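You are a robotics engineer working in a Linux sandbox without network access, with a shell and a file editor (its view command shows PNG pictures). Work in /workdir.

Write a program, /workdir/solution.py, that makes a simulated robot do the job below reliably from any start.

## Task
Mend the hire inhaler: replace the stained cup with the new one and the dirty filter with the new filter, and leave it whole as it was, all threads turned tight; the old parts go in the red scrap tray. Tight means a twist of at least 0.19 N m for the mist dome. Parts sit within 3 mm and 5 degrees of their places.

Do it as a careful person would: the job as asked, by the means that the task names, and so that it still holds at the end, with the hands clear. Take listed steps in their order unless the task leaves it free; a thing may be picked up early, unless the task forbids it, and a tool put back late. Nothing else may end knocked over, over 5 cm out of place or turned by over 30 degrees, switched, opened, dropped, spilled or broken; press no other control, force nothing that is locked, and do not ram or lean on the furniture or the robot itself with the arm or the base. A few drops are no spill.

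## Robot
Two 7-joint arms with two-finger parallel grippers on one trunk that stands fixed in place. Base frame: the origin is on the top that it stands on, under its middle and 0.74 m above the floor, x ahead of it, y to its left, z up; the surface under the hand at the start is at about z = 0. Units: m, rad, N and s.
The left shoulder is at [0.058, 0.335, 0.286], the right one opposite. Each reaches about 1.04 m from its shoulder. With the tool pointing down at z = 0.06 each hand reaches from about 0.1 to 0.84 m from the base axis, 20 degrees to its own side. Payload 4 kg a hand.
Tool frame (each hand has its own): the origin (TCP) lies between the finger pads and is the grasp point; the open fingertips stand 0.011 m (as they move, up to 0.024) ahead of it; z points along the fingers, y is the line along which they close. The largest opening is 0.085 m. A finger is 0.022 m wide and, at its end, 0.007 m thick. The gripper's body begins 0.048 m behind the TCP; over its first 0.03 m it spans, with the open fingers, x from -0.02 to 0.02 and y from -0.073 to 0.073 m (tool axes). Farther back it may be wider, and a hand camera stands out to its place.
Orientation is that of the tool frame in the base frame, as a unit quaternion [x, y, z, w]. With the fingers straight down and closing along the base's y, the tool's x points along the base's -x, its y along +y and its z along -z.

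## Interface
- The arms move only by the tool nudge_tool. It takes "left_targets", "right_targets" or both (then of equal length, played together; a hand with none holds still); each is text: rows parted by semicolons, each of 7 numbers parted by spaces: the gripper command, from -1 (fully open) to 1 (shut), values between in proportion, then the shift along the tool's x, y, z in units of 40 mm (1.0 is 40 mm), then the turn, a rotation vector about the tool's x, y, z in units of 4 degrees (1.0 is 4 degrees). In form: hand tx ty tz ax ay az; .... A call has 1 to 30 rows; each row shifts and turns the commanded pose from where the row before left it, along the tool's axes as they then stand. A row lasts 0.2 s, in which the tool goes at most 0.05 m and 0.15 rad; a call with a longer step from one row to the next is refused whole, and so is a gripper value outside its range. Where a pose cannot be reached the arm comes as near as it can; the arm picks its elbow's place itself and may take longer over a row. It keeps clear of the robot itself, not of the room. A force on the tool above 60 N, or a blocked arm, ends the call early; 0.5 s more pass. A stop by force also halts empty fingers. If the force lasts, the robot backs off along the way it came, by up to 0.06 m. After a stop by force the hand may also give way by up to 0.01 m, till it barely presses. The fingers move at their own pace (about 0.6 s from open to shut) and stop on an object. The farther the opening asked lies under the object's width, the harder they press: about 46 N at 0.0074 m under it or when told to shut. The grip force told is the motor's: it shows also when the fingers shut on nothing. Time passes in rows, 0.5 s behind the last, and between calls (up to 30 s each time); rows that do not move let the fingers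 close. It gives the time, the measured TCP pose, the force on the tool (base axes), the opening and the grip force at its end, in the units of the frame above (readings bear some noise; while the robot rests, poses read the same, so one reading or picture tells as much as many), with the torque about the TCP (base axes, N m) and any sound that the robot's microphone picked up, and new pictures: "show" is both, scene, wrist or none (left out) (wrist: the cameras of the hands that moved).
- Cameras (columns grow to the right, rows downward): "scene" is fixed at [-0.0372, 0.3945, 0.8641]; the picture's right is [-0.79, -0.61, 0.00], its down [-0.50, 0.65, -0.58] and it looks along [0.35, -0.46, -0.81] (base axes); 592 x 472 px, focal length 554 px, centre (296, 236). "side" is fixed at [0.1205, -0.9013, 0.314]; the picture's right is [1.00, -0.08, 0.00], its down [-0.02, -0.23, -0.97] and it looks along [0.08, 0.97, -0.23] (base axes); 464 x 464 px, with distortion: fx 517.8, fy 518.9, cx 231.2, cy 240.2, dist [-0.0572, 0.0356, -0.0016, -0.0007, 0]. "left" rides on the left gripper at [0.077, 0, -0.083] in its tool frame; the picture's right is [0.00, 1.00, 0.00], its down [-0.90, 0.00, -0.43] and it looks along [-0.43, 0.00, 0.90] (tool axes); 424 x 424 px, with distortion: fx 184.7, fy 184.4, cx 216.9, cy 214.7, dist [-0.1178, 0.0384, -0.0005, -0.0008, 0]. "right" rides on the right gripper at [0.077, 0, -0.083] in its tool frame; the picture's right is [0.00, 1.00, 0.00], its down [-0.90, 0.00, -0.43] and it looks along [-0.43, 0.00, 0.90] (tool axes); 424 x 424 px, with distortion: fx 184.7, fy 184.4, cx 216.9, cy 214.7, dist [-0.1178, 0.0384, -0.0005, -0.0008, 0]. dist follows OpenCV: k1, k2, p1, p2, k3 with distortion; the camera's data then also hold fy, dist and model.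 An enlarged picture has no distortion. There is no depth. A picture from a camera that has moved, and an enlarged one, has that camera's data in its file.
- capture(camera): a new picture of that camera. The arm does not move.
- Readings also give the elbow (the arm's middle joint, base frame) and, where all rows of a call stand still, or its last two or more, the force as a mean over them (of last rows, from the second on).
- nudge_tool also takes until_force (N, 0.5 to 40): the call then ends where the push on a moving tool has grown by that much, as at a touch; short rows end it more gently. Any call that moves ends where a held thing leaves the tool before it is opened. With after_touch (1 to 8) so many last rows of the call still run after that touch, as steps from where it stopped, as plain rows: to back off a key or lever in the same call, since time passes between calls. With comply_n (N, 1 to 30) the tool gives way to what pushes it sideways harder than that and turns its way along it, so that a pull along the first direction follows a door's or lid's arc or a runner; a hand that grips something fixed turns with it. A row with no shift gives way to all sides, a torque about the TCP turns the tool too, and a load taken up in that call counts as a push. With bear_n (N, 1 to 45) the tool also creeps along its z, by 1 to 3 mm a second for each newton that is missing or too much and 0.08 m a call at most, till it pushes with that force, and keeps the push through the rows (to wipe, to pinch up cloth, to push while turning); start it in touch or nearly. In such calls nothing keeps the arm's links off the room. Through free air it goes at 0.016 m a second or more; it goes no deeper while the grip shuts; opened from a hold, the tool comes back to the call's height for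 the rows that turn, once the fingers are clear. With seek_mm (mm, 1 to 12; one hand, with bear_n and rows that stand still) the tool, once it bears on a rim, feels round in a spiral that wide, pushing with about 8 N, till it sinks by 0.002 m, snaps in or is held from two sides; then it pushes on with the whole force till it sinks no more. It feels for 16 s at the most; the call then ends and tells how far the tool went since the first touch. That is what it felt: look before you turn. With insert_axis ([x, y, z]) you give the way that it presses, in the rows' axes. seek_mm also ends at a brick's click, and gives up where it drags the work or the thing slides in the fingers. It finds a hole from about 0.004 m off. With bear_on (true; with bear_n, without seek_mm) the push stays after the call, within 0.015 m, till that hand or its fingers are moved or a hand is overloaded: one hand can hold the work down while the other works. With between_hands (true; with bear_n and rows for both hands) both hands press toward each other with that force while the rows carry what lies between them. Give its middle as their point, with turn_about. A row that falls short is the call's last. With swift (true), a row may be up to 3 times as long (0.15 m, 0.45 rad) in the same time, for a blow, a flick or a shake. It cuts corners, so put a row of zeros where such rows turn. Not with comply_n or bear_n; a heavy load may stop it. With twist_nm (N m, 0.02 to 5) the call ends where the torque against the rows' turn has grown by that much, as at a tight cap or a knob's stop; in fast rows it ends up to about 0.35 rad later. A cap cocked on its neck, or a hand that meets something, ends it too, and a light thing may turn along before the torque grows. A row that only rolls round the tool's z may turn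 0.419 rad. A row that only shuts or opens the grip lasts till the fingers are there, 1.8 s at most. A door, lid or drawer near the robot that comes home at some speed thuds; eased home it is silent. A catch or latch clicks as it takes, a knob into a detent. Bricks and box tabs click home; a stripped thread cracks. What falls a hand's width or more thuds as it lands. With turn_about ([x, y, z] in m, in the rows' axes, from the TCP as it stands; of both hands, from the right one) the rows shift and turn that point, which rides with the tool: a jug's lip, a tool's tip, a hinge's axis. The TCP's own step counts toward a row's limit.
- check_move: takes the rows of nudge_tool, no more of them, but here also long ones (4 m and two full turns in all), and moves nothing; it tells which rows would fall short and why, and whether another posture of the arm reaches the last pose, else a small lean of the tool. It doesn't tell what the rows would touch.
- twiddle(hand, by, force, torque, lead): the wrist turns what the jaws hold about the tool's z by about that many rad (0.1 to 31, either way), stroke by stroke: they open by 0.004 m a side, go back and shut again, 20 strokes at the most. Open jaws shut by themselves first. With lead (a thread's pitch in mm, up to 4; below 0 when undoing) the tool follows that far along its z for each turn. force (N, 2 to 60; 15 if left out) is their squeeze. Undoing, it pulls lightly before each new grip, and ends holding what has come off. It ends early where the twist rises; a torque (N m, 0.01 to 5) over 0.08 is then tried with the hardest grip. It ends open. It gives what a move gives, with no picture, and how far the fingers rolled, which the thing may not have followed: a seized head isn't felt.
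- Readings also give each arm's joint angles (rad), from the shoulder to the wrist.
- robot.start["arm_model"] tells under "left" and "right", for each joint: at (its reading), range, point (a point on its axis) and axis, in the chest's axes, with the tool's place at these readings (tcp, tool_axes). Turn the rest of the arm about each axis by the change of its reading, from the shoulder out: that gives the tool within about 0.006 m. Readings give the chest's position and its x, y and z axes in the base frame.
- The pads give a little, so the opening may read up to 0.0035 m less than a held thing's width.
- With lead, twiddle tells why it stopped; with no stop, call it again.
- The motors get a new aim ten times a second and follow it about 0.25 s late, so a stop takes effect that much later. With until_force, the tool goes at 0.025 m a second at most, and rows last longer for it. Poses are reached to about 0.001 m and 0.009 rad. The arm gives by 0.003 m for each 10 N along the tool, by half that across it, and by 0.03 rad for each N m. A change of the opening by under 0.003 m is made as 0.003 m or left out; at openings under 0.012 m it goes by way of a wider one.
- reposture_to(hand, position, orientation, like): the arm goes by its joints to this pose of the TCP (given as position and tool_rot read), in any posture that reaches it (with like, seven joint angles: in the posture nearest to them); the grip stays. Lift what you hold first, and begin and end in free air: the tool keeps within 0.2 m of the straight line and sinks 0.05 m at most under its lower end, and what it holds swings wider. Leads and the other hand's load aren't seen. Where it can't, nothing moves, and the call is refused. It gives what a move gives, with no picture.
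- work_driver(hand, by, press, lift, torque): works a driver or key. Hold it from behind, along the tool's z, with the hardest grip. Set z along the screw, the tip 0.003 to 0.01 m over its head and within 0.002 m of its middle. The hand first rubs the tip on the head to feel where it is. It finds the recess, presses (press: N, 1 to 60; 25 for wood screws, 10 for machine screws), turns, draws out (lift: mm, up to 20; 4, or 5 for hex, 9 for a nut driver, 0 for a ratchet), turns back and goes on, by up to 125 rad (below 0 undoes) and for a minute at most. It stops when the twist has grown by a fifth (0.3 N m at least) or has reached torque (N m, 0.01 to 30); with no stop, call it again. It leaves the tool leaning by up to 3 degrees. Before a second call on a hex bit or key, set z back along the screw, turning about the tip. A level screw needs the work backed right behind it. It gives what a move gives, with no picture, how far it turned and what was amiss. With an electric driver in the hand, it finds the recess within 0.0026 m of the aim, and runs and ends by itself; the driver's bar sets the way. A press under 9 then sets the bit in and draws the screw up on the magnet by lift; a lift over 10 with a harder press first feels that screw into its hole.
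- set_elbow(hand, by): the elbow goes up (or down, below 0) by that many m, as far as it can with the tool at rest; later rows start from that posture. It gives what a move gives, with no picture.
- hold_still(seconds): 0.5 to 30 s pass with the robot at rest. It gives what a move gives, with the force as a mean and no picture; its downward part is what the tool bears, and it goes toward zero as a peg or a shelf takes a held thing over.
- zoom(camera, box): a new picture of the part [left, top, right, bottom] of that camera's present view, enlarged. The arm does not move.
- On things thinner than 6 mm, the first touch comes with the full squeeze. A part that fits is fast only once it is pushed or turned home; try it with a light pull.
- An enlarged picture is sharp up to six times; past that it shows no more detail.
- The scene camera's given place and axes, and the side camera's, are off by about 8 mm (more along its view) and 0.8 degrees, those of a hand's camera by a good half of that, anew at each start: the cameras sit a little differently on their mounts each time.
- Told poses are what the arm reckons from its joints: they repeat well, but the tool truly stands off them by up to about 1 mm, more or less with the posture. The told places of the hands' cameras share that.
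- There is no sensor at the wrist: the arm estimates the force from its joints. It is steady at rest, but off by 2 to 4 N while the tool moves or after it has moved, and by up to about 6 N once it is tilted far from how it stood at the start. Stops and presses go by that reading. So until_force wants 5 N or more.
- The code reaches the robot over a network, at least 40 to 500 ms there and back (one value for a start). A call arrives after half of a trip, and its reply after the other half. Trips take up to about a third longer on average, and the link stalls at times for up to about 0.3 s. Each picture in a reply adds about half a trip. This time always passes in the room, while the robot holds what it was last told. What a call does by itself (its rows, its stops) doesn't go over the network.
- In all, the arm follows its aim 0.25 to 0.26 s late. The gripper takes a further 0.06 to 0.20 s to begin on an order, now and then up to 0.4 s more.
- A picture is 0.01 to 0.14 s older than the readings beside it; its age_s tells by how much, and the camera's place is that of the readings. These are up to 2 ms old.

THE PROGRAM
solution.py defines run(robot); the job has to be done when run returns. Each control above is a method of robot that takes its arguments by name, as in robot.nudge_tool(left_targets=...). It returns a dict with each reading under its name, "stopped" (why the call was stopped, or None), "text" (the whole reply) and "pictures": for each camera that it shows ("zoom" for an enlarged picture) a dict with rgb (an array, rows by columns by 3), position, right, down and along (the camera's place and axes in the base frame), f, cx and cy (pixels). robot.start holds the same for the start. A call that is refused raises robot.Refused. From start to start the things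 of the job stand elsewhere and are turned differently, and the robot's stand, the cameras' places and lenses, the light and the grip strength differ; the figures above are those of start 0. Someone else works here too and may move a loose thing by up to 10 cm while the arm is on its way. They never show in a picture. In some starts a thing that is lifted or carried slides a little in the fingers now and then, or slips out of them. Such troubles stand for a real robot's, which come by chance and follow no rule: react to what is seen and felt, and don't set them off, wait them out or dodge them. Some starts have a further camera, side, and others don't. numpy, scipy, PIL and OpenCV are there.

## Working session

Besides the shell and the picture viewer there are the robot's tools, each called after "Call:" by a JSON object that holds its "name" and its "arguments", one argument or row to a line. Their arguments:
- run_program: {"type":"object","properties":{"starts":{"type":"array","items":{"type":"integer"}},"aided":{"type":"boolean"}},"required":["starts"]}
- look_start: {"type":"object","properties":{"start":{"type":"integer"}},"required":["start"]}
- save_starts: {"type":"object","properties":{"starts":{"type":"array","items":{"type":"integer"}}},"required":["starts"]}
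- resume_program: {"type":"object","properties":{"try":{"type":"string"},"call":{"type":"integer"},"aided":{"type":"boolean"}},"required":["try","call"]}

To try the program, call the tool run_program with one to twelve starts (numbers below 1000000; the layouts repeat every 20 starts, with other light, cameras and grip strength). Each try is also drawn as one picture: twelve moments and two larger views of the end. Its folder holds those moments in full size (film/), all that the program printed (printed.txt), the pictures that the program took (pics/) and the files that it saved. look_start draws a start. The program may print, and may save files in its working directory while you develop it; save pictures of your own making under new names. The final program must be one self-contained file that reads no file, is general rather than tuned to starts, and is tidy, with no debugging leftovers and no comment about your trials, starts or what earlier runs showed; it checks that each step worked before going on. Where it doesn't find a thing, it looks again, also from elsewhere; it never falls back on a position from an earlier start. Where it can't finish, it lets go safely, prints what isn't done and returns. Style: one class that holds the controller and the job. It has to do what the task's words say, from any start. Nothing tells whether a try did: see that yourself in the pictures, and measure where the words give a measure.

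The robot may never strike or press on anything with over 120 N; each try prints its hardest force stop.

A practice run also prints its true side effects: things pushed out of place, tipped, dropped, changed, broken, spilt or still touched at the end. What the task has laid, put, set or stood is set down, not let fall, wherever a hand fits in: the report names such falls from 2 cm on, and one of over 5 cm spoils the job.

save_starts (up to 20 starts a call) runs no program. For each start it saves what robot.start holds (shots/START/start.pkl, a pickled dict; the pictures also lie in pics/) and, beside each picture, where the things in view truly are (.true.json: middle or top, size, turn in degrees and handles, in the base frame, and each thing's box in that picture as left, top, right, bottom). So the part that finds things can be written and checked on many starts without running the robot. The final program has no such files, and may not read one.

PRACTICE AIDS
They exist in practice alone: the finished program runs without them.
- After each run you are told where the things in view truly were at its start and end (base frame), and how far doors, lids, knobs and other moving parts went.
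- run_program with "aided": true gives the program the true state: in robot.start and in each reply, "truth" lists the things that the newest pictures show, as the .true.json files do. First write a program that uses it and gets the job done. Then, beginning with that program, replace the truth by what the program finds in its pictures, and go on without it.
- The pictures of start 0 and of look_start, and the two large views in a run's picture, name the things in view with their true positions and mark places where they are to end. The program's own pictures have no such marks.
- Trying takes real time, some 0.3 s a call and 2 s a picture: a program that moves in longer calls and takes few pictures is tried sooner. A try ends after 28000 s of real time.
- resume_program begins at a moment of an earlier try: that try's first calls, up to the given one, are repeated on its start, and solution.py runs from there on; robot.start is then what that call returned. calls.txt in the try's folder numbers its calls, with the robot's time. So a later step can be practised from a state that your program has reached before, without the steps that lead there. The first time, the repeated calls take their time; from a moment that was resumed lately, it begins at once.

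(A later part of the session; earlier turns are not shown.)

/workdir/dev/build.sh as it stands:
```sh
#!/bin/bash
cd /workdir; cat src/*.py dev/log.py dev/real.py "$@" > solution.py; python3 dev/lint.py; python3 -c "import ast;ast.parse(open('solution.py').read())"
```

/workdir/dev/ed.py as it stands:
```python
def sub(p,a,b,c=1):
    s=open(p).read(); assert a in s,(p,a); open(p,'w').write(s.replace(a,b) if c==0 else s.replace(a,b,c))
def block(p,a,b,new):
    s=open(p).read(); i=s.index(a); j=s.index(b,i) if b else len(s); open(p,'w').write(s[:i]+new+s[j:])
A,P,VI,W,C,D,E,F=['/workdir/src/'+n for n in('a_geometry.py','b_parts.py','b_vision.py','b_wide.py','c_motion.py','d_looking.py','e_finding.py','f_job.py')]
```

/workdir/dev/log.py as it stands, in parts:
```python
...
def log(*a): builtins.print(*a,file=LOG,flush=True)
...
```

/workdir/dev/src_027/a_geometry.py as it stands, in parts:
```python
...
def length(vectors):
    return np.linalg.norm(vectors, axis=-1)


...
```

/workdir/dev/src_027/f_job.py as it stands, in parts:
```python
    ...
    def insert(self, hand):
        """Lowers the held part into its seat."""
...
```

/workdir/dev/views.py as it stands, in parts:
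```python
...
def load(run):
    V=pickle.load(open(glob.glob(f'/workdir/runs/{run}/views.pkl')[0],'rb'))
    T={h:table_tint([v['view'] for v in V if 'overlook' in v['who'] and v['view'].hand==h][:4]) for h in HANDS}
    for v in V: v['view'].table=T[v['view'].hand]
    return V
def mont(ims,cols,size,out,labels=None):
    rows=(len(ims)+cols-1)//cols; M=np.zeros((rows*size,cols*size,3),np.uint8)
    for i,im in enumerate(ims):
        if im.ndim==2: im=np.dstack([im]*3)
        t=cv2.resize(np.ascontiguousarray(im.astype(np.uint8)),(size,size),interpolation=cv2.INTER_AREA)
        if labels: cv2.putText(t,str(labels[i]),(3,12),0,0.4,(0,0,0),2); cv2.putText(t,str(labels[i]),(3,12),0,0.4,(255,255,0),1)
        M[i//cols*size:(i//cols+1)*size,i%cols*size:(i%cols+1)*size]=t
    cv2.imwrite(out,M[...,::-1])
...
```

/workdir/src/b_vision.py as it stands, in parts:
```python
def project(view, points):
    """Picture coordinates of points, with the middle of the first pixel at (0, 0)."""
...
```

```bash
cd /workdir/dev; cat t_share.py; OMP_NUM_THREADS=1 timeout 500 python3 t_share.py 2>&1 | tail -12 | cut -c1-400
```

```text
from views import *
import re
for f in sorted(glob.glob('/workdir/runs/024*/views.pkl')):
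    V=pickle.load(open(f,'rb')); i=0
    while i<len(V):
        if 'walk_round' in V[i]['who'] and i+3<len(V):
            g=V[i:i+3]; nxt=V[i+3]; i+=3
            new=[n for n in nxt['parts'] if n not in g[0]['parts']]
            if new and 'overlook' not in nxt['who']:
                p=nxt['parts'][new[0]]; views=[x['view'] for x in g]; own=BUILD[p.name].colour; out={}
                for c in('blue','green','brown','white','dark'):
                    BUILD[p.name].colour=c; out[c[:2]]=round(float(colour_share(views,p)),2)
                BUILD[p.name].colour=own
                print(f[-13:-10],p.name,round(p.axis[2],1),out)
        else: i+=1
109 mist dome 1.0 {'bl': 0.84, 'gr': 0.0, 'br': 0.0, 'wh': 0.0, 'da': 0.0}
109 filter cap -1.0 {'bl': 0.7, 'gr': 0.0, 'br': 0.0, 'wh': 0.0, 'da': 0.0}
109 new cup -0.0 {'bl': 0.0, 'gr': 0.91, 'br': 0.0, 'wh': 0.0, 'da': 0.0}
109 new cup -1.0 {'bl': 0.0, 'gr': 0.95, 'br': 0.0, 'wh': 0.0, 'da': 0.0}
110 mist dome -0.3 {'bl': 1.0, 'gr': 0.0, 'br': 0.0, 'wh': 0.0, 'da': 0.0}
110 new cup -1.0 {'bl': 0.0, 'gr': 0.85, 'br': 0.0, 'wh': 0.0, 'da': 0.0}
110 new cup 1.0 {'bl': 0.0, 'gr': 0.68, 'br': 0.0, 'wh': 0.11, 'da': 0.0}
111 mist dome -0.3 {'bl': 1.0, 'gr': 0.0, 'br': 0.0, 'wh': 0.0, 'da': 0.0}
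111 stained cup 0.6 {'bl': 0.0, 'gr': 0.0, 'br': 0.47, 'wh': 0.0, 'da': 0.0}
111 mist dome 0.9 {'bl': 0.88, 'gr': 0.01, 'br': 0.0, 'wh': 0.0, 'da': 0.0}
111 mist dome 0.9 {'bl': 0.52, 'gr': 0.07, 'br': 0.0, 'wh': 0.0, 'da': 0.0}
111 mist dome 0.9 {'bl': 0.85, 'gr': 0.01, 'br': 0.0, 'wh': 0.0, 'da': 0.0}
```

```bash
cd /workdir; python3 - <<'EOF'
import sys; sys.path.insert(0,'dev')
from ed import *
sub('dev/log.py',"        s.n+=1\n","        s.n+=1\n        assert s.n<1300,'too long'\n")
EOF
dev/build.sh dev/drop.py
```

```text
unused run
```

Call:
{"name": "run_program", "arguments": {
  "starts": [100,101,103,104,105,108,112,113,114,115,116,117],
  "aided": true
}}

```text
start 100: the program ran to its end; ended at 1529 s after 735 calls; force stops 0; side effects: none; picture: runs/028_start100/film.png
truly, at the start (base frame, m): new cup middle [0.133, 0.054, 0.019], turned 51.0 degrees; new filter middle [0.28, 0.274, 0.014], turned -17.0 degrees; mist dome middle [0.312, 0.062, 0.09], turned -80.0 degrees; mouthpiece middle [0.312, 0.062, 0.126], turned -80.0 degrees; filter cap middle [0.331, -0.041, 0.071], turned -80.0 degrees; stained cup middle [0.312, 0.062, 0.071], turned -80.0 degrees; red scrap tray top [0.246, -0.308, 0.004], turned -49.0 degrees; leaflet middle [0.513, 0.137, 0.133], turned -88.0 degrees; hire inhaler middle [0.315, 0.017, 0.037], turned -80.0 degrees; sea salt spray box middle [0.524, 0.475, 0.075], turned -84.0 degrees; scrap tray middle [0.246, -0.308, 0.014], turned -49.0 degrees
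truly, at the end (base frame, m): new cup middle [0.313, 0.062, 0.071], turned 81.0 degrees; new filter middle [0.33, -0.041, 0.066], turned -177.0 degrees; mist dome middle [0.313, 0.062, 0.09], turned -161.0 degrees; mouthpiece middle [0.313, 0.062, 0.126], turned -161.0 degrees; filter cap middle [0.331, -0.041, 0.071], turned 10.0 degrees; stained cup middle [0.231, -0.296, 0.023], turned -40.0 degrees; dirty filter middle [0.266, -0.33, 0.013], turned 30.0 degrees; red scrap tray top [0.246, -0.309, 0.004], turned -49.0 degrees; sea salt spray box middle [0.503, 0.558, 0.075], turned -77.0 degrees; sea salt spray box middle [0.524, 0.475, 0.075], turned -84.0 degrees; wash bottle middle [0.66, -0.38, 0.105], turned -105.0 degrees; leaflet middle [0.349, 0.857, 0.133], turned -170.0 degrees; scrap tray middle [0.246, -0.309, 0.014], turned -49.0 degrees; box of nitrile gloves middle [0.707, -0.701, 0.033], turned -76.0 degrees
DROPS ['new cup', 'filter cap', 'dirty filter', 'new filter']
Trouble: the filter cap slipped out of the fingers.
Trouble: the new cup slipped out of the fingers.
The mist dome took a twist of 0.42 N m.
Trouble: the dirty filter slipped out of the fingers.
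Trouble: the new filter slipped out of the fingers.
Trouble: the new filter slipped out of the fingers.
The inhaler is mended.
REAL 1806 CPU 201

start 101: the program ran to its end; ended at 1359 s after 712 calls; force stops 0; side effects: none; picture: runs/028_start101/film.png
truly, at the start (base frame, m): new cup middle [0.159, 0.318, 0.019], turned 54.0 degrees; new filter middle [0.35, 0.206, 0.014], turned -47.0 degrees; mist dome middle [0.331, 0.111, 0.09], turned -90.0 degrees; mouthpiece middle [0.331, 0.111, 0.126], turned -90.0 degrees; filter cap middle [0.331, 0.006, 0.071], turned -90.0 degrees; stained cup middle [0.331, 0.111, 0.071], turned -90.0 degrees; red scrap tray top [0.225, -0.201, 0.004], turned -58.0 degrees; sea salt spray box middle [0.611, 0.482, 0.075], turned -94.0 degrees; sea salt spray box middle [0.604, 0.567, 0.075], turned -87.0 degrees; leaflet middle [0.561, 0.208, 0.133], turned -92.0 degrees; hire inhaler middle [0.326, 0.066, 0.037], turned -90.0 degrees; scrap tray middle [0.225, -0.201, 0.014], turned -58.0 degrees
truly, at the end (base frame, m): new cup middle [0.331, 0.111, 0.071], turned 148.0 degrees; new filter middle [0.331, 0.007, 0.066], turned 125.0 degrees; mist dome middle [0.33, 0.111, 0.09], turned -175.0 degrees; mouthpiece middle [0.33, 0.111, 0.127], turned -174.0 degrees; filter cap middle [0.33, 0.006, 0.071], turned 147.0 degrees; stained cup middle [0.235, -0.218, 0.023], turned -20.0 degrees; dirty filter middle [0.206, -0.176, 0.013], turned 21.0 degrees; red scrap tray top [0.225, -0.201, 0.004], turned -58.0 degrees; sea salt spray box middle [0.604, 0.567, 0.075], turned -87.0 degrees; sea salt spray box middle [0.611, 0.482, 0.075], turned -94.0 degrees; wash bottle middle [0.597,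 -0.384, 0.105], turned -115.0 degrees; box of nitrile gloves middle [0.588, -0.708, 0.033], turned -86.0 degrees; leaflet middle [0.503, 0.888, 0.133], turned -180.0 degrees; leaflet middle [0.561, 0.208, 0.133], turned -92.0 degrees
DROPS ['filter cap', 'new filter', 'stained cup', 'dirty filter']
Trouble: the stained cup slipped out of the fingers.
Trouble: the filter cap slipped out of the fingers.
The mist dome took a twist of 0.76 N m.
Trouble: the dirty filter slipped out of the fingers.
Trouble: the new filter slipped out of the fingers.
Trouble: the right hand finds no clear way.
The inhaler is mended.
REAL 1780 CPU 251

start 103: the program ran to its end; ended at 1501 s after 825 calls; force stops 0; side effects: none; picture: runs/028_start103/film.png
truly, at the start (base frame, m): new cup middle [0.304, -0.007, 0.019], turned 163.0 degrees; new filter middle [0.079, 0.227, 0.014], turned 98.0 degrees; mist dome middle [0.207, 0.076, 0.09], turned -91.0 degrees; mouthpiece middle [0.207, 0.076, 0.126], turned -91.0 degrees; filter cap middle [0.206, -0.029, 0.071], turned -91.0 degrees; stained cup middle [0.207, 0.076, 0.071], turned -91.0 degrees; red scrap tray top [0.209, -0.269, 0.004], turned -108.0 degrees; leaflet middle [0.445, 0.069, 0.133], turned -92.0 degrees; sea salt spray box middle [0.495, 0.441, 0.075], turned -95.0 degrees; sea salt spray box middle [0.49, 0.526, 0.075], turned -88.0 degrees; wash bottle middle [0.463, -0.424, 0.105], turned -116.0 degrees; hire inhaler middle [0.202, 0.031, 0.037], turned -91.0 degrees; scrap tray middle [0.209, -0.269, 0.014], turned -108.0 degrees
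truly, at the end (base frame, m): new cup middle [0.208, 0.076, 0.071], turned 53.0 degrees; new filter middle [0.205, -0.03, 0.066], turned 149.0 degrees; mist dome middle [0.207, 0.076, 0.09], turned -85.0 degrees; mouthpiece middle [0.207, 0.076, 0.126], turned -85.0 degrees; filter cap middle [0.205, -0.029, 0.071], turned 39.0 degrees; stained cup middle [0.222, -0.251, 0.023], turned -103.0 degrees; dirty filter middle [0.206, -0.296, 0.013], turned 170.0 degrees; red scrap tray top [0.209, -0.27, 0.004], turned -108.0 degrees; sea salt spray box middle [0.49, 0.526, 0.075], turned -88.0 degrees; sea salt spray box middle [0.495, 0.441, 0.075], turned -95.0 degrees; wash bottle middle [0.463, -0.424, 0.105], turned -116.0 degrees; box of nitrile gloves middle [0.448, -0.748, 0.033], turned -87.0 degrees; leaflet middle [0.396, 0.849, 0.133], turned 179.0 degrees
DROPS ['new filter', 'mist dome', 'stained cup', 'dirty filter']
Trouble: the mist dome slipped out of the fingers.
Trouble: the stained cup slipped out of the fingers.
Trouble: neither hand could get at the mist dome.
The mist dome took a twist of 0.87 N m.
Trouble: the dirty filter slipped out of the fingers.
Trouble: the new filter slipped out of the fingers.
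Trouble: the new filter slipped out of the fingers.
The inhaler is mended.
REAL 1963 CPU 271

start 104: the program ran to its end; ended at 1007 s after 565 calls; force stops 0; side effects: none; picture: runs/028_start104/film.png
truly, at the start (base frame, m): new cup middle [0.409, 0.071, 0.019], turned -156.0 degrees; new filter middle [0.156, 0.012, 0.014], turned 79.0 degrees; mist dome middle [0.304, 0.099, 0.09], turned -81.0 degrees; mouthpiece middle [0.304, 0.099, 0.126], turned -81.0 degrees; filter cap middle [0.32, -0.004, 0.071], turned -81.0 degrees; stained cup middle [0.304, 0.099, 0.071], turned -81.0 degrees; red scrap tray top [0.333, -0.277, 0.004], turned -114.0 degrees; leaflet middle [0.533, 0.15, 0.133], turned -81.0 degrees; hire inhaler middle [0.306, 0.054, 0.037], turned -81.0 degrees; scrap tray middle [0.333, -0.277, 0.014], turned -114.0 degrees; sea salt spray box middle [0.525, 0.508, 0.075], turned -85.0 degrees
truly, at the end (base frame, m): new cup middle [0.305, 0.099, 0.071], turned -26.0 degrees; new filter middle [0.32, -0.004, 0.066], turned 68.0 degrees; mist dome middle [0.304, 0.099, 0.09], turned -146.0 degrees; mouthpiece middle [0.304, 0.099, 0.126], turned -146.0 degrees; filter cap middle [0.32, -0.004, 0.071], turned 42.0 degrees; stained cup middle [0.342, -0.254, 0.023], turned -109.0 degrees; dirty filter middle [0.325, -0.298, 0.018], turned -95.0 degrees; red scrap tray top [0.333, -0.277, 0.004], turned -114.0 degrees; sea salt spray box middle [0.506, 0.591, 0.075], turned -78.0 degrees; sea salt spray box middle [0.525, 0.508, 0.075], turned -85.0 degrees; wash bottle middle [0.641, -0.35, 0.105], turned -106.0 degrees; box of nitrile gloves middle [0.682, -0.672, 0.033], turned -77.0 degrees; scrap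 tray middle [0.333, -0.277, 0.014], turned -114.0 degrees; leaflet middle [0.358, 0.893, 0.133], turned -171.0 degrees
DROPS ['mist dome', 'filter cap', 'stained cup', 'dirty filter']
Trouble: the mist dome slipped out of the fingers.
Trouble: the stained cup slipped out of the fingers.
Trouble: the filter cap slipped out of the fingers.
The mist dome took a twist of 1.00 N m.
Trouble: the dirty filter slipped out of the fingers.
The inhaler is mended.
REAL 1315 CPU 161

start 105: the program ran to its end; ended at 1719 s after 839 calls; force stops 0; side effects: none; picture: runs/028_start105/film.png
truly, at the start (base frame, m): new cup middle [0.257, 0.345, 0.019], turned -111.0 degrees; new filter middle [0.125, 0.191, 0.014], turned 92.0 degrees; mist dome middle [0.334, 0.132, 0.09], turned -85.0 degrees; mouthpiece middle [0.334, 0.132, 0.126], turned -85.0 degrees; filter cap middle [0.344, 0.027, 0.071], turned -85.0 degrees; stained cup middle [0.334, 0.132, 0.071], turned -85.0 degrees; red scrap tray top [0.198, -0.209, 0.004], turned -99.0 degrees; leaflet middle [0.538, 0.223, 0.133], turned -85.0 degrees; hire inhaler middle [0.333, 0.086, 0.037], turned -85.0 degrees; sea salt spray box middle [0.58, 0.526, 0.075], turned -89.0 degrees; sea salt spray box middle [0.567, 0.61, 0.075], turned -82.0 degrees
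truly, at the end (base frame, m): 
DROPS ['new filter', 'stained cup', 'filter cap', 'mist dome']
Trouble: the mist dome slipped out of the fingers.
Trouble: the stained cup slipped out of the fingers.
Trouble: the filter cap slipped out of the fingers.
The mist dome took a twist of 0.85 N m.
Trouble: the new filter slipped out of the fingers.
Trouble: the filter cap is not where it was.
Trouble: the filter cap is not where it was.
Trouble: the filter cap is not where it was.
Trouble: the filter cap is not where it was.
Trouble: the filter cap is not where it was.
Trouble: the filter cap is not where it was.
Trouble: the filter cap is not where it was.
Trouble: the filter cap is not where it was.
Not done: pressing the filter cap on; a last look at the dirty filter; a last look at the stained cup.
REAL 2235 CPU 461

start 108: the program ran to its end; ended at 1905 s after 1067 calls; force stops 0; side effects: hi filter old was dropped, not set down; picture: runs/028_start108/film.png
truly, at the start (base frame, m): new cup middle [0.263, 0.368, 0.019], turned -115.0 degrees; new filter middle [0.16, 0.307, 0.014], turned -168.0 degrees; mist dome middle [0.341, 0.117, 0.09], turned -91.0 degrees; mouthpiece middle [0.341, 0.117, 0.126], turned -91.0 degrees; filter cap middle [0.339, 0.012, 0.071], turned -91.0 degrees; stained cup middle [0.341, 0.117, 0.071], turned -91.0 degrees; red scrap tray top [0.358, -0.24, 0.004], turned -104.0 degrees; leaflet middle [0.549, 0.167, 0.133], turned -93.0 degrees; hire inhaler middle [0.336, 0.072, 0.037], turned -91.0 degrees; scrap tray middle [0.358, -0.24, 0.014], turned -104.0 degrees; sea salt spray box middle [0.63, 0.481, 0.075], turned -95.0 degrees; wash bottle middle [0.596, -0.384, 0.105], turned -116.0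 degrees
truly, at the end (base frame, m): new cup middle [0.343, 0.116, 0.071], turned -95.0 degrees; new filter middle [0.16, 0.307, 0.014], turned -168.0 degrees; mist dome middle [0.342, 0.117, 0.09], turned -179.0 degrees; mouthpiece middle [0.342, 0.117, 0.126], turned -179.0 degrees; filter cap middle [0.16, -0.066, 0.017], turned 127.0 degrees; stained cup middle [0.365, -0.218, 0.023], turned 169.0 degrees; dirty filter middle [0.36, -0.048, 0.009], turned 177.0 degrees; red scrap tray top [0.358, -0.24, 0.004], turned -104.0 degrees; sea salt spray box middle [0.626, 0.566, 0.075], turned -88.0 degrees; sea salt spray box middle [0.63, 0.481, 0.075], turned -95.0 degrees; wash bottle middle [0.596, -0.384, 0.105], turned -116.0 degrees; box of nitrile gloves middle [0.579, -0.708, 0.033], turned -87.0 degrees; leaflet middle [0.533, 0.889, 0.133], turned 179.0 degrees
DROPS ['new filter', 'new cup', 'dirty filter', 'filter cap']
Trouble: the filter cap slipped out of the fingers.
Trouble: the new cup slipped out of the fingers.
The mist dome took a twist of 0.90 N m.
Trouble: the dirty filter slipped out of the fingers.
Trouble: the dirty filter is not where it was.
Trouble: the dirty filter is not where it was.
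Trouble: the dirty filter is not where it was.
Trouble: the dirty filter is not where it was.
Trouble: the dirty filter is not where it was.
Trouble: the dirty filter is not where it was.
Trouble: the dirty filter is not where it was.
Not done: putting the dirty filter in the tray; fitting the new filter; pressing the filter cap on; a last look at the dirty filter; a last look at the stained cup.
REAL 2378 CPU 414

start 112: the program ran to its end; ended at 1050 s after 623 calls; force stops 0; side effects: none; picture: runs/028_start112/film.png
truly, at the start (base frame, m): new cup middle [0.292, 0.18, 0.019], turned 145.0 degrees; new filter middle [0.316, 0.29, 0.014], turned 124.0 degrees; mist dome middle [0.338, 0.066, 0.09], turned -85.0 degrees; mouthpiece middle [0.338, 0.066, 0.126], turned -85.0 degrees; filter cap middle [0.347, -0.039, 0.071], turned -85.0 degrees; stained cup middle [0.338, 0.066, 0.071], turned -85.0 degrees; red scrap tray top [0.447, -0.257, 0.004], turned -62.0 degrees; leaflet middle [0.577, 0.074, 0.133], turned -85.0 degrees; hire inhaler middle [0.337, 0.02, 0.037], turned -85.0 degrees; scrap tray middle [0.447, -0.257, 0.014], turned -62.0 degrees; sea salt spray box middle [0.582, 0.461, 0.075], turned -89.0 degrees
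truly, at the end (base frame, m): new cup middle [0.338, 0.065, 0.071], turned 138.0 degrees; new filter middle [0.348, -0.039, 0.066], turned 105.0 degrees; mist dome middle [0.337, 0.066, 0.09], turned -137.0 degrees; mouthpiece middle [0.337, 0.066, 0.126], turned -137.0 degrees; filter cap middle [0.347, -0.039, 0.071], turned 55.0 degrees; stained cup middle [0.459, -0.281, 0.023], turned -42.0 degrees; dirty filter middle [0.437, -0.24, 0.018], turned -100.0 degrees; red scrap tray top [0.447, -0.257, 0.004], turned -62.0 degrees; sea salt spray box middle [0.568, 0.545, 0.075], turned -82.0 degrees; sea salt spray box middle [0.582, 0.461, 0.075], turned -89.0 degrees; wash bottle middle [0.648, -0.403, 0.105], turned -110.0 degrees; leaflet middle [0.438, 0.855, 0.133], turned -175.0 degrees; box of nitrile gloves middle [0.669, -0.727, 0.033], turned -81.0 degrees; scrap tray middle [0.447, -0.257, 0.014], turned -62.0 degrees
DROPS ['stained cup', 'dirty filter', 'mist dome', 'new cup']
Trouble: the mist dome slipped out of the fingers.
Trouble: the stained cup slipped out of the fingers.
Trouble: the new cup slipped out of the fingers.
The mist dome took a twist of 0.59 N m.
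Trouble: the dirty filter slipped out of the fingers.
The inhaler is mended.
REAL 1334 CPU 169

start 113: the program ran to its end; ended at 1038 s after 610 calls; force stops 0; side effects: none; picture: runs/028_start113/film.png
truly, at the start (base frame, m): new cup middle [0.18, 0.309, 0.019], turned -11.0 degrees; new filter middle [0.112, 0.179, 0.014], turned -103.0 degrees; mist dome middle [0.24, 0.08, 0.09], turned -59.0 degrees; mouthpiece middle [0.24, 0.08, 0.126], turned -59.0 degrees; filter cap middle [0.294, -0.011, 0.071], turned -59.0 degrees; stained cup middle [0.24, 0.08, 0.071], turned -59.0 degrees; red scrap tray top [0.253, -0.273, 0.004], turned -56.0 degrees; leaflet middle [0.457, 0.133, 0.133], turned -55.0 degrees; hire inhaler middle [0.259, 0.038, 0.037], turned -59.0 degrees; sea salt spray box middle [0.293, 0.541, 0.075], turned -63.0 degrees; wash bottle middle [0.721, -0.211, 0.105], turned -84.0 degrees; scrap tray middle [0.253, -0.273, 0.014], turned -56.0 degrees
truly, at the end (base frame, m): new cup middle [0.241, 0.08, 0.071], turned 68.0 degrees; new filter middle [0.294, -0.01, 0.066], turned 131.0 degrees; mist dome middle [0.241, 0.08, 0.09], turned -136.0 degrees; mouthpiece middle [0.241, 0.08, 0.126], turned -136.0 degrees; filter cap middle [0.294, -0.011, 0.071], turned 138.0 degrees; stained cup middle [0.236, -0.25, 0.023], turned -53.0 degrees; dirty filter middle [0.267, -0.3, 0.018], turned -89.0 degrees; red scrap tray top [0.253, -0.273, 0.004], turned -56.0 degrees; sea salt spray box middle [0.293, 0.541, 0.075], turned -63.0 degrees; sea salt spray box middle [0.244, 0.611, 0.075], turned -56.0 degrees
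DROPS ['new cup', 'filter cap', 'stained cup', 'new filter']
Trouble: the stained cup slipped out of the fingers.
Trouble: the filter cap slipped out of the fingers.
Trouble: the new cup slipped out of the fingers.
The mist dome took a twist of 0.69 N m.
Trouble: the new filter slipped out of the fingers.
The inhaler is mended.
REAL 1344 CPU 156

start 114: the program ran to its end; ended at 1414 s after 743 calls; force stops 0; side effects: none; picture: runs/028_start114/film.png
truly, at the start (base frame, m): new cup middle [0.381, 0.245, 0.019], turned 51.0 degrees; new filter middle [0.248, 0.101, 0.014], turned 132.0 degrees; mist dome middle [0.367, 0.05, 0.09], turned -103.0 degrees; mouthpiece middle [0.367, 0.05, 0.126], turned -103.0 degrees; filter cap middle [0.343, -0.052, 0.071], turned -103.0 degrees; stained cup middle [0.367, 0.05, 0.071], turned -103.0 degrees; red scrap tray top [0.198, -0.201, 0.004], turned -106.0 degrees; leaflet middle [0.561, 0.082, 0.133], turned -106.0 degrees; hire inhaler middle [0.352, 0.008, 0.037], turned -103.0 degrees; sea salt spray box middle [0.725, 0.346, 0.075], turned -107.0 degrees; scrap tray middle [0.198, -0.201, 0.014], turned -106.0 degrees; sea salt spray box middle [0.738, 0.431, 0.075], turned -100.0 degrees; wash bottle middle [0.511, -0.493, 0.105], turned -128.0 degrees
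truly, at the end (base frame, m): new cup middle [0.368, 0.051, 0.071], turned -165.0 degrees; new filter middle [0.342, -0.052, 0.066], turned 135.0 degrees; mist dome middle [0.367, 0.05, 0.09], turned -96.0 degrees; mouthpiece middle [0.367, 0.05, 0.126], turned -96.0 degrees; filter cap middle [0.343, -0.052, 0.071], turned -74.0 degrees; stained cup middle [0.193, -0.224, 0.023], turned -164.0 degrees; dirty filter middle [0.206, -0.175, 0.018], turned -163.0 degrees; red scrap tray top [0.198, -0.202, 0.004], turned -106.0 degrees; wash bottle middle [0.511, -0.493, 0.105], turned -128.0 degrees; box of nitrile gloves middle [0.27, 0.756, 0.033], turned 161.0 degrees; box of nitrile gloves middle [0.428, -0.806, 0.033], turned -99.0 degrees; sea salt spray box middle [0.738, 0.431, 0.075], turned -100.0 degrees
DROPS ['filter cap', 'stained cup', 'mist dome', 'new cup']
Trouble: the mist dome slipped out of the fingers.
Trouble: the stained cup slipped out of the fingers.
Trouble: the filter cap slipped out of the fingers.
Trouble: the new cup slipped out of the fingers.
Trouble: neither hand could get at the mist dome.
Trouble: the mist dome slipped out of the fingers.
The mist dome took a twist of 0.80 N m.
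The inhaler is mended.
REAL 1947 CPU 287

start 115: the program ran to its end; ended at 1192 s after 631 calls; force stops 0; side effects: none; picture: runs/028_start115/film.png
truly, at the start (base frame, m): new cup middle [0.324, 0.308, 0.019], turned -42.0 degrees; new filter middle [0.4, 0.206, 0.014], turned -85.0 degrees; mist dome middle [0.385, 0.108, 0.09], turned -91.0 degrees; mouthpiece middle [0.385, 0.108, 0.126], turned -91.0 degrees; filter cap middle [0.383, 0.003, 0.071], turned -91.0 degrees; stained cup middle [0.385, 0.108, 0.071], turned -91.0 degrees; red scrap tray top [0.301, -0.194, 0.004], turned -109.0 degrees; hire inhaler middle [0.379, 0.063, 0.037], turned -91.0 degrees; scrap tray middle [0.301, -0.194, 0.014], turned -109.0 degrees; leaflet middle [0.598, 0.019, 0.133], turned -90.0 degrees; sea salt spray box middle [0.673, 0.473, 0.075], turned -95.0 degrees; sea salt spray box middle [0.669, 0.558, 0.075], turned -88.0 degrees
truly, at the end (base frame, m): new cup middle [0.385, 0.109, 0.071], turned -62.0 degrees; new filter middle [0.4, 0.206, 0.014], turned -85.0 degrees; mist dome middle [0.078, -0.035, 0.029], turned 138.0 degrees; mouthpiece middle [0.049, -0.054, 0.019], turned 138.0 degrees; filter cap middle [0.219, -0.074, 0.017], turned -79.0 degrees; stained cup middle [0.306, -0.171, 0.023], turned -123.0 degrees; dirty filter middle [0.383, 0.003, 0.066], turned -91.0 degrees; red scrap tray top [0.301, -0.194, 0.004], turned -109.0 degrees; sea salt spray box middle [0.669, 0.558, 0.075], turned -88.0 degrees; wash bottle middle [0.641, -0.393, 0.105], turned -116.0 degrees; box of nitrile gloves middle [0.625, -0.717, 0.033], turned -87.0 degrees
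DROPS ['filter cap', 'mist dome', 'stained cup', 'new filter']
Trouble: the mist dome slipped out of the fingers.
Trouble: the stained cup slipped out of the fingers.
Trouble: the filter cap slipped out of the fingers.
Trouble: neither hand could get at the mist dome.
Trouble: neither hand could get at the mist dome.
Trouble: neither hand could get at the mist dome.
Trouble: neither hand could get at the mist dome.
Trouble: neither hand could get at the mist dome.
Trouble: neither hand could get at the mist dome.
Trouble: neither hand could get at the mist dome.
Trouble: neither hand could get at the mist dome.
Not done: screwing the mist dome on; putting the dirty filter in the tray; fitting the new filter; pressing the filter cap on; a last look at the dirty filter; a last look at the stained cup.
REAL 1626 CPU 288

start 116: the program ran to its end; ended at 1476 s after 709 calls; force stops 0; side effects: none; picture: runs/028_start116/film.png
truly, at the start (base frame, m): new cup middle [0.304, 0.248, 0.019], turned -126.0 degrees; new filter middle [0.236, 0.146, 0.014], turned 84.0 degrees; mist dome middle [0.401, -0.058, 0.09], turned -83.0 degrees; mouthpiece middle [0.401, -0.058, 0.126], turned -83.0 degrees; filter cap middle [0.415, -0.163, 0.071], turned -83.0 degrees; stained cup middle [0.401, -0.058, 0.071], turned -83.0 degrees; red scrap tray top [0.285, -0.32, 0.004], turned -81.0 degrees; leaflet middle [0.604, 0.037, 0.133], turned -76.0 degrees; hire inhaler middle [0.402, -0.104, 0.037], turned -83.0 degrees; scrap tray middle [0.285, -0.32, 0.014], turned -81.0 degrees
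truly, at the end (base frame, m): new cup middle [0.402, -0.058, 0.071], turned -155.0 degrees; new filter middle [0.416, -0.163, 0.066], turned 44.0 degrees; mist dome middle [0.402, -0.058, 0.09], turned -118.0 degrees; mouthpiece middle [0.402, -0.058, 0.126], turned -118.0 degrees; filter cap middle [0.415, -0.162, 0.071], turned -5.0 degrees; stained cup middle [0.287, -0.3, 0.023], turned -54.0 degrees; dirty filter middle [0.294, -0.352, 0.013], turned -130.0 degrees; red scrap tray top [0.284, -0.321, 0.004], turned -81.0 degrees; leaflet middle [0.475, 0.734, 0.133], turned -173.0 degrees; sea salt spray box middle [0.616, 0.428, 0.075], turned -80.0 degrees; sea salt spray box middle [0.632, 0.345, 0.075], turned -87.0 degrees; wash bottle middle [0.728, -0.516, 0.105], turned -108.0 degrees; scrap tray middle [0.284, -0.321, 0.014], turned -81.0 degrees
DROPS ['new filter', 'stained cup', 'dirty filter', 'mist dome']
Trouble: the mist dome slipped out of the fingers.
Trouble: the stained cup slipped out of the fingers.
Trouble: the stained cup is not where it was set down.
The mist dome took a twist of 0.61 N m.
Trouble: the dirty filter slipped out of the fingers.
Trouble: the new filter slipped out of the fingers.
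The inhaler is mended.
REAL 1849 CPU 233

start 117: the program ran to its end; ended at 2355 s after 1110 calls; force stops 0; side effects: none; picture: runs/028_start117/film.png
truly, at the start (base frame, m): new cup middle [0.318, 0.281, 0.019], turned -149.0 degrees; new filter middle [0.4, 0.254, 0.014], turned 51.0 degrees; mist dome middle [0.316, 0.149, 0.09], turned -83.0 degrees; mouthpiece middle [0.316, 0.149, 0.126], turned -83.0 degrees; filter cap middle [0.329, 0.045, 0.071], turned -83.0 degrees; stained cup middle [0.316, 0.149, 0.071], turned -83.0 degrees; red scrap tray top [0.297, -0.204, 0.004], turned -115.0 degrees; leaflet middle [0.559, 0.13, 0.133], turned -83.0 degrees; sea salt spray box middle [0.548, 0.551, 0.075], turned -87.0 degrees; hire inhaler middle [0.316, 0.104, 0.037], turned -83.0 degrees; sea salt spray box middle [0.531, 0.635, 0.075], turned -80.0 degrees; scrap tray middle [0.297, -0.204, 0.014], turned -115.0 degrees
truly, at the end (base frame, m): new cup middle [0.316, 0.149, 0.071], turned -154.0 degrees; new filter middle [0.284, 0.101, 0.066], turned -47.0 degrees; mist dome middle [0.316, 0.149, 0.09], turned -158.0 degrees; mouthpiece middle [0.316, 0.149, 0.126], turned -158.0 degrees; filter cap middle [0.232, 0.108, 0.016], turned -55.0 degrees; stained cup middle [0.312, -0.182, 0.023], turned -112.0 degrees; dirty filter middle [0.285, -0.224, 0.018], turned -72.0 degrees; red scrap tray top [0.297, -0.204, 0.004], turned -115.0 degrees; sea salt spray box middle [0.548, 0.551, 0.075], turned -87.0 degrees; box of nitrile gloves middle [0.671, -0.633, 0.033], turned -79.0 degrees; wash bottle middle [0.64, -0.31, 0.105], turned -108.0 degrees; pouring frame middle [0.444, -0.823, 0.005], turned -85.0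 degrees; tip plate middle [0.354, -0.834, 0.007], turned -80.0 degrees
DROPS ['new filter', 'new cup', 'filter cap', 'mist dome']
Trouble: the mist dome slipped out of the fingers.
Trouble: the filter cap slipped out of the fingers.
Trouble: the new cup slipped out of the fingers.
The mist dome took a twist of 0.86 N m.
Trouble: the new filter slipped out of the fingers.
Trouble: the new filter is not where it was.
Trouble: the fingers didn't get round the new filter.
Trouble: the new filter is not where it was.
Trouble: the new filter is not where it was.
Trouble: the fingers didn't get round the new filter.
Trouble: the new filter is not where it was.
Trouble: the new filter is not where it was.
Not done: fitting the new filter; pressing the filter cap on; a last look at the dirty filter; a last look at the stained cup.
REAL 2649 CPU 430
```

```bash
cd /workdir; f(){ grep -E "^   (FIT|SHARE)|^##|picture.*(peer|grasp)" runs/028_start$1/log.txt | grep -B$3 -A$4 -m1 "$2" | sed -E 's/array//g; s/ +/ /g; s/picture ([0-9]+).*/pic \1/' | cut -c1-150; echo; }; f 105 'cap is not where' 6 9; f 108 'filter is not where' 14 8; f 117 'filter is not where' 12 22
```

```text
 FIT insert/measure_load new filter m=0.91 moved [-0.0, 0.0, 0.4] tilt 0 err None
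533 pic 106
 FIT examine/recognise new filter m=1.44 moved [0.1, -0.6, 0.0] tilt 0 err None
538 pic 107
 FIT examine/recognise filter cap m=1.76 moved [0.1, 0.0, -0.0] tilt 180 err None
 FIT recognise/end_for_end filter cap m=1.79 moved [0.1, -0.1, -0.0] tilt 0 err None
## Trouble: the filter cap is not where it was.
 FIT find/find filter cap m=1.54 moved [ 0.3537 -0.0357 0.0324] tilt 179 err None
 SHARE 0.55
 FIT find/end_for_end filter cap m=1.39 moved [-0.1, 0.1, -0.2] tilt 1 err None
## FOUND filter cap (([ 0.354, -0.036, 0.016]), ([-0., -0., -1.])) true ([0.344, 0.027, 0.071], 0)
581 pic 119
 FIT examine/recognise filter cap m=1.77 moved [0.3, -0.2, -0.1] tilt 180 err None
 FIT recognise/end_for_end filter cap m=1.80 moved [0.1, -0.0, -0.0] tilt 0 err None
## Trouble: the filter cap is not where it was.
 FIT find/find filter cap m=1.54 moved [ 0.3537 -0.0359 0.0322] tilt 179 err None

 FIT find/find dirty filter m=0.67 moved [0.334 0.0159 0.0525] tilt 29 err ([-16.2, 62.9, -53.4], 90)
 FIT find/find dirty filter m=0.52 moved [ 0.3313 -0.1661 0.0009] tilt 5 err ([27.5, -117.1, -16.2], 90)
 FIT find/find dirty filter m=0.42 moved [ 0.2996 -0.29 0.0312] tilt 97 err ([222.6, -49.5, -103.7], 90)
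 FIT find/find dirty filter m=0.84 moved [ 0.36 -0.062 0.0089] tilt 89 err ([-0.5, -0.1, -0.0], 90)
 SHARE 0.46
 FIT find/find dirty filter m=0.85 moved [0.3348 0.0164 0.053 ] tilt 29 err ([-17.0, 62.8, -53.9], 90)
 SHARE 0.54
## FOUND dirty filter (([0.339, 0.012, 0.066]), ([ 0.34, -0.35, 0.88])) true ([0.36, -0.048, 0.009], 90)
517 pic 106
 FIT examine/recognise dirty filter m=1.17 moved [-3.9, -3.1, 1.2] tilt 29 err ([-75.7, -27.6, -36.7], 90)
520 pic 107
 FIT examine/recognise dirty filter m=1.08 moved [-0.4, -0.1, 0.1] tilt 29 err ([-81.6, -6.6, -34.7], 90)
524 pic 108
 FIT grasp/recognise dirty filter m=0.22 moved [-2.3, -2.8, 1.3] tilt 29 err ([-89.6, -8.5, -14.3], 90)
## Trouble: the dirty filter is not where it was.
 FIT find/find dirty filter m=0.76 moved [ 0.3597 -0.0619 0.0087] tilt 89 err ([-0.3, -0.1, 0.1], 90)
 SHARE 0.47
 FIT find/find dirty filter m=0.68 moved [0.344 0.0074 0.0759] tilt 153 err ([-16.3, 63.5, -51.8], 90)
 FIT find/find dirty filter m=0.43 moved [ 0.3666 -0.3068 0.0347] tilt 112 err ([213.2, -119.7, -99.9], 90)
 FIT find/find dirty filter m=0.50 moved [ 0.3003 -0.2905 0.0017] tilt 6 err ([231.7, -26.5, -93.3], 90)
 FIT find/find dirty filter m=0.91 moved [0.3364 0.0065 0.0531] tilt 29 err ([-78.4, -9.6, -31.2], 90)
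 SHARE 0.63
## FOUND dirty filter (([0.34 , 0.012, 0.066]), ([0.25, 0.42, 0.87])) true ([0.36, -0.048, 0.009], 90)

 SHARE 0.48
## FOUND new filter (([0.329, 0.045, 0.066]), ([0.25, 0.37, 0.9 ])) true ([0.284, 0.101, 0.066], 0)
526 pic 113
 FIT examine/recognise new filter m=1.16 moved [-6.3, -0.1, 1.7] tilt 26 err ([-26.6, 68.9, 7.0], 0)
529 pic 114
 FIT examine/recognise new filter m=1.16 moved [0.2, 3.6, -0.1] tilt 26 err ([-22.5, 71.9, 6.2], 0)
532 pic 115
 FIT examine/recognise new filter m=1.14 moved [0.4, 4.1, -0.1] tilt 26 err ([-45.3, 60.9, 13.6], 0)
535 pic 116
 FIT examine/recognise new filter m=0.93 moved [-1.7, 3.1, 0.2] tilt 26 err ([-66.2, 43.6, 8.4], 0)
539 pic 117
 FIT grasp/recognise new filter m=0.15 moved [-6.0, -6.5, 0.8] tilt 26 err ([-72.0, 37.5, 9.3], 0)
## Trouble: the new filter is not where it was.
 FIT find/find new filter m=0.60 moved [0.2306 0.0985 0.0011] tilt 18 err ([-14.4, 37.0, 60.0], 0)
 FIT find/find new filter m=0.72 moved [0.328 0.0437 0.0599] tilt 23 err ([62.8, -15.0, -30.4], 0)
 SHARE 0.35
 FIT find/find new filter m=0.40 moved [0.3059 0.2129 0.0063] tilt 90 err ([-6.2, -116.0, 65.3], 0)
 FIT find/find new filter m=0.54 moved [ 0.3171 -0.2833 0.0239] tilt 89 err ([-227.6, -277.9, 127.8], 0)
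 FIT find/find new filter m=0.87 moved [0.3318 0.0479 0.0744] tilt 160 err ([67.9, -11.3, -19.7], 0)
 SHARE 0.67
## FOUND new filter (([0.328, 0.045, 0.061]), ([0.26, 0.21, 0.94])) true ([0.284, 0.101, 0.066], 0)
625 pic 141
 FIT examine/recognise new filter m=1.27 moved [-4.2, 2.0, 1.1] tilt 20 err ([-4.4, 72.8, 6.0], 0)
629 pic 142
 FIT grasp/recognise new filter m=0.68 moved [8.1, -0.8, -2.2] tilt 20 err ([3.7, 72.5, 3.9], 0)
## Trouble: the fingers didn't get round the new filter.
 FIT find/find new filter m=0.68 moved [0.2404 0.1071 0.0105] tilt 70 err ([-22.9, 38.3, 62.1], 0)
 FIT find/find new filter m=0.70 moved [0.3283 0.0456 0.0595] tilt 23 err ([68.8, -11.2, -31.9], 0)
 FIT find/find new filter m=0.46 moved [0.3628 0.2223 0.0092] tilt 84 err ([-29.9, -126.1, 69.6], 0)
 FIT find/find new filter m=0.58 moved [0.2264 0.1156 0.0023] tilt 7 err ([-29.2, 30.9, 63.4], 0)
 FIT find/find new filter m=0.94 moved [0.2844 0.101 0.0519] tilt 2 err ([0.0, -0.0, 0.1], 0)
 SHARE 0.66
## FOUND new filter (([0.284, 0.101, 0.064]), ([0., 0., 1.])) true ([0.284, 0.101, 0.066], 0)
721 pic 166
 FIT examine/recognise new filter m=1.14 moved [-0.3, -0.1, -0.0] tilt 0 err ([-0.3, -0.1, 2.0], 0)
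```

```bash
cd /workdir; grep -E "^   (FIT|SHARE)|^##|picture.*(peer|grasp)|grasp/(lower|set_jaws) " runs/028_start117/log.txt | grep -A14 -m1 'picture 166' | sed -E 's/array//g; s/ +/ /g; s/picture ([0-9]+).*/pic \1/' | cut -c1-170; cd dev; cat > t1.py <<'EOF'
from views import *
ims=[];L=[]
def crop(v,im,c,r):
    q=project(v,np.array(c)); R=int(r*v.focal[0]/length(np.array(c)-v.position))
    return cv2.getRectSubPix(im,(2*R,2*R),tuple(q.tolist()))
for run,groups in (('028_start108',[((100,101,102),[0.36,-0.048,0.009]),((103,104,105,106,108),[0.339,0.012,0.066])]),('028_start117',[((163,164,165,166,167),[0.284,0.101,0.066]),((110,111,112),[0.329,0.045,0.066])]),('028_start105',[((107,119),[0.354,-0.036,0.016])])):
    V=pickle.load(open(f'/workdir/runs/{run}/views.pkl','rb'))
    for idx,c in groups:
        for i in idx: ims.append(crop(V[i]['view'],V[i]['view'].rgb,c,0.028)); L.append(f'{run[-3:]} {i}')
mont(ims,6,200,'/tmp/a.png',L)
EOF
OMP_NUM_THREADS=1 python3 t1.py
```

```text
721 pic 166
 FIT examine/recognise new filter m=1.14 moved [-0.3, -0.1, -0.0] tilt 0 err ([-0.3, -0.1, 2.0], 0)
725 pic 167
 FIT grasp/recognise new filter m=0.48 moved [-1.4, 0.7, -0.0] tilt 0 err ([-1.7, 0.6, 2.0], 0)
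## Trouble: the new filter is not where it was.
 FIT find/find new filter m=0.60 moved [0.2315 0.0985 0.0022] tilt 8 err ([-14.8, 39.3, 58.6], 0)
 FIT find/find new filter m=0.72 moved [0.3334 0.0358 0.0853] tilt 156 err ([68.6, -10.8, -32.2], 0)
 SHARE 0.03
 FIT find/find new filter m=0.48 moved [ 0.2481 -0.2526 0.0326] tilt 109 err ([-168.6, -294.0, 100.9], 0)
 FIT find/find new filter m=0.49 moved [ 0.2818 -0.1274 0.0005] tilt 2 err ([10.3, -227.7, 51.2], 0)
 FIT find/find new filter m=1.03 moved [0.3276 0.05 0.0734] tilt 150 err ([70.5, -0.2, -20.8], 0)
 SHARE 0.66
## FOUND new filter (([0.329, 0.043, 0.061]), ([-0.13, 0.48, 0.87])) true ([0.284, 0.101, 0.066], 0)
811 pic 191
 FIT examine/recognise new filter m=0.84 moved [3.5, 3.4, 0.0] tilt 30 err ([71.0, -27.9, 5.0], 0)
```

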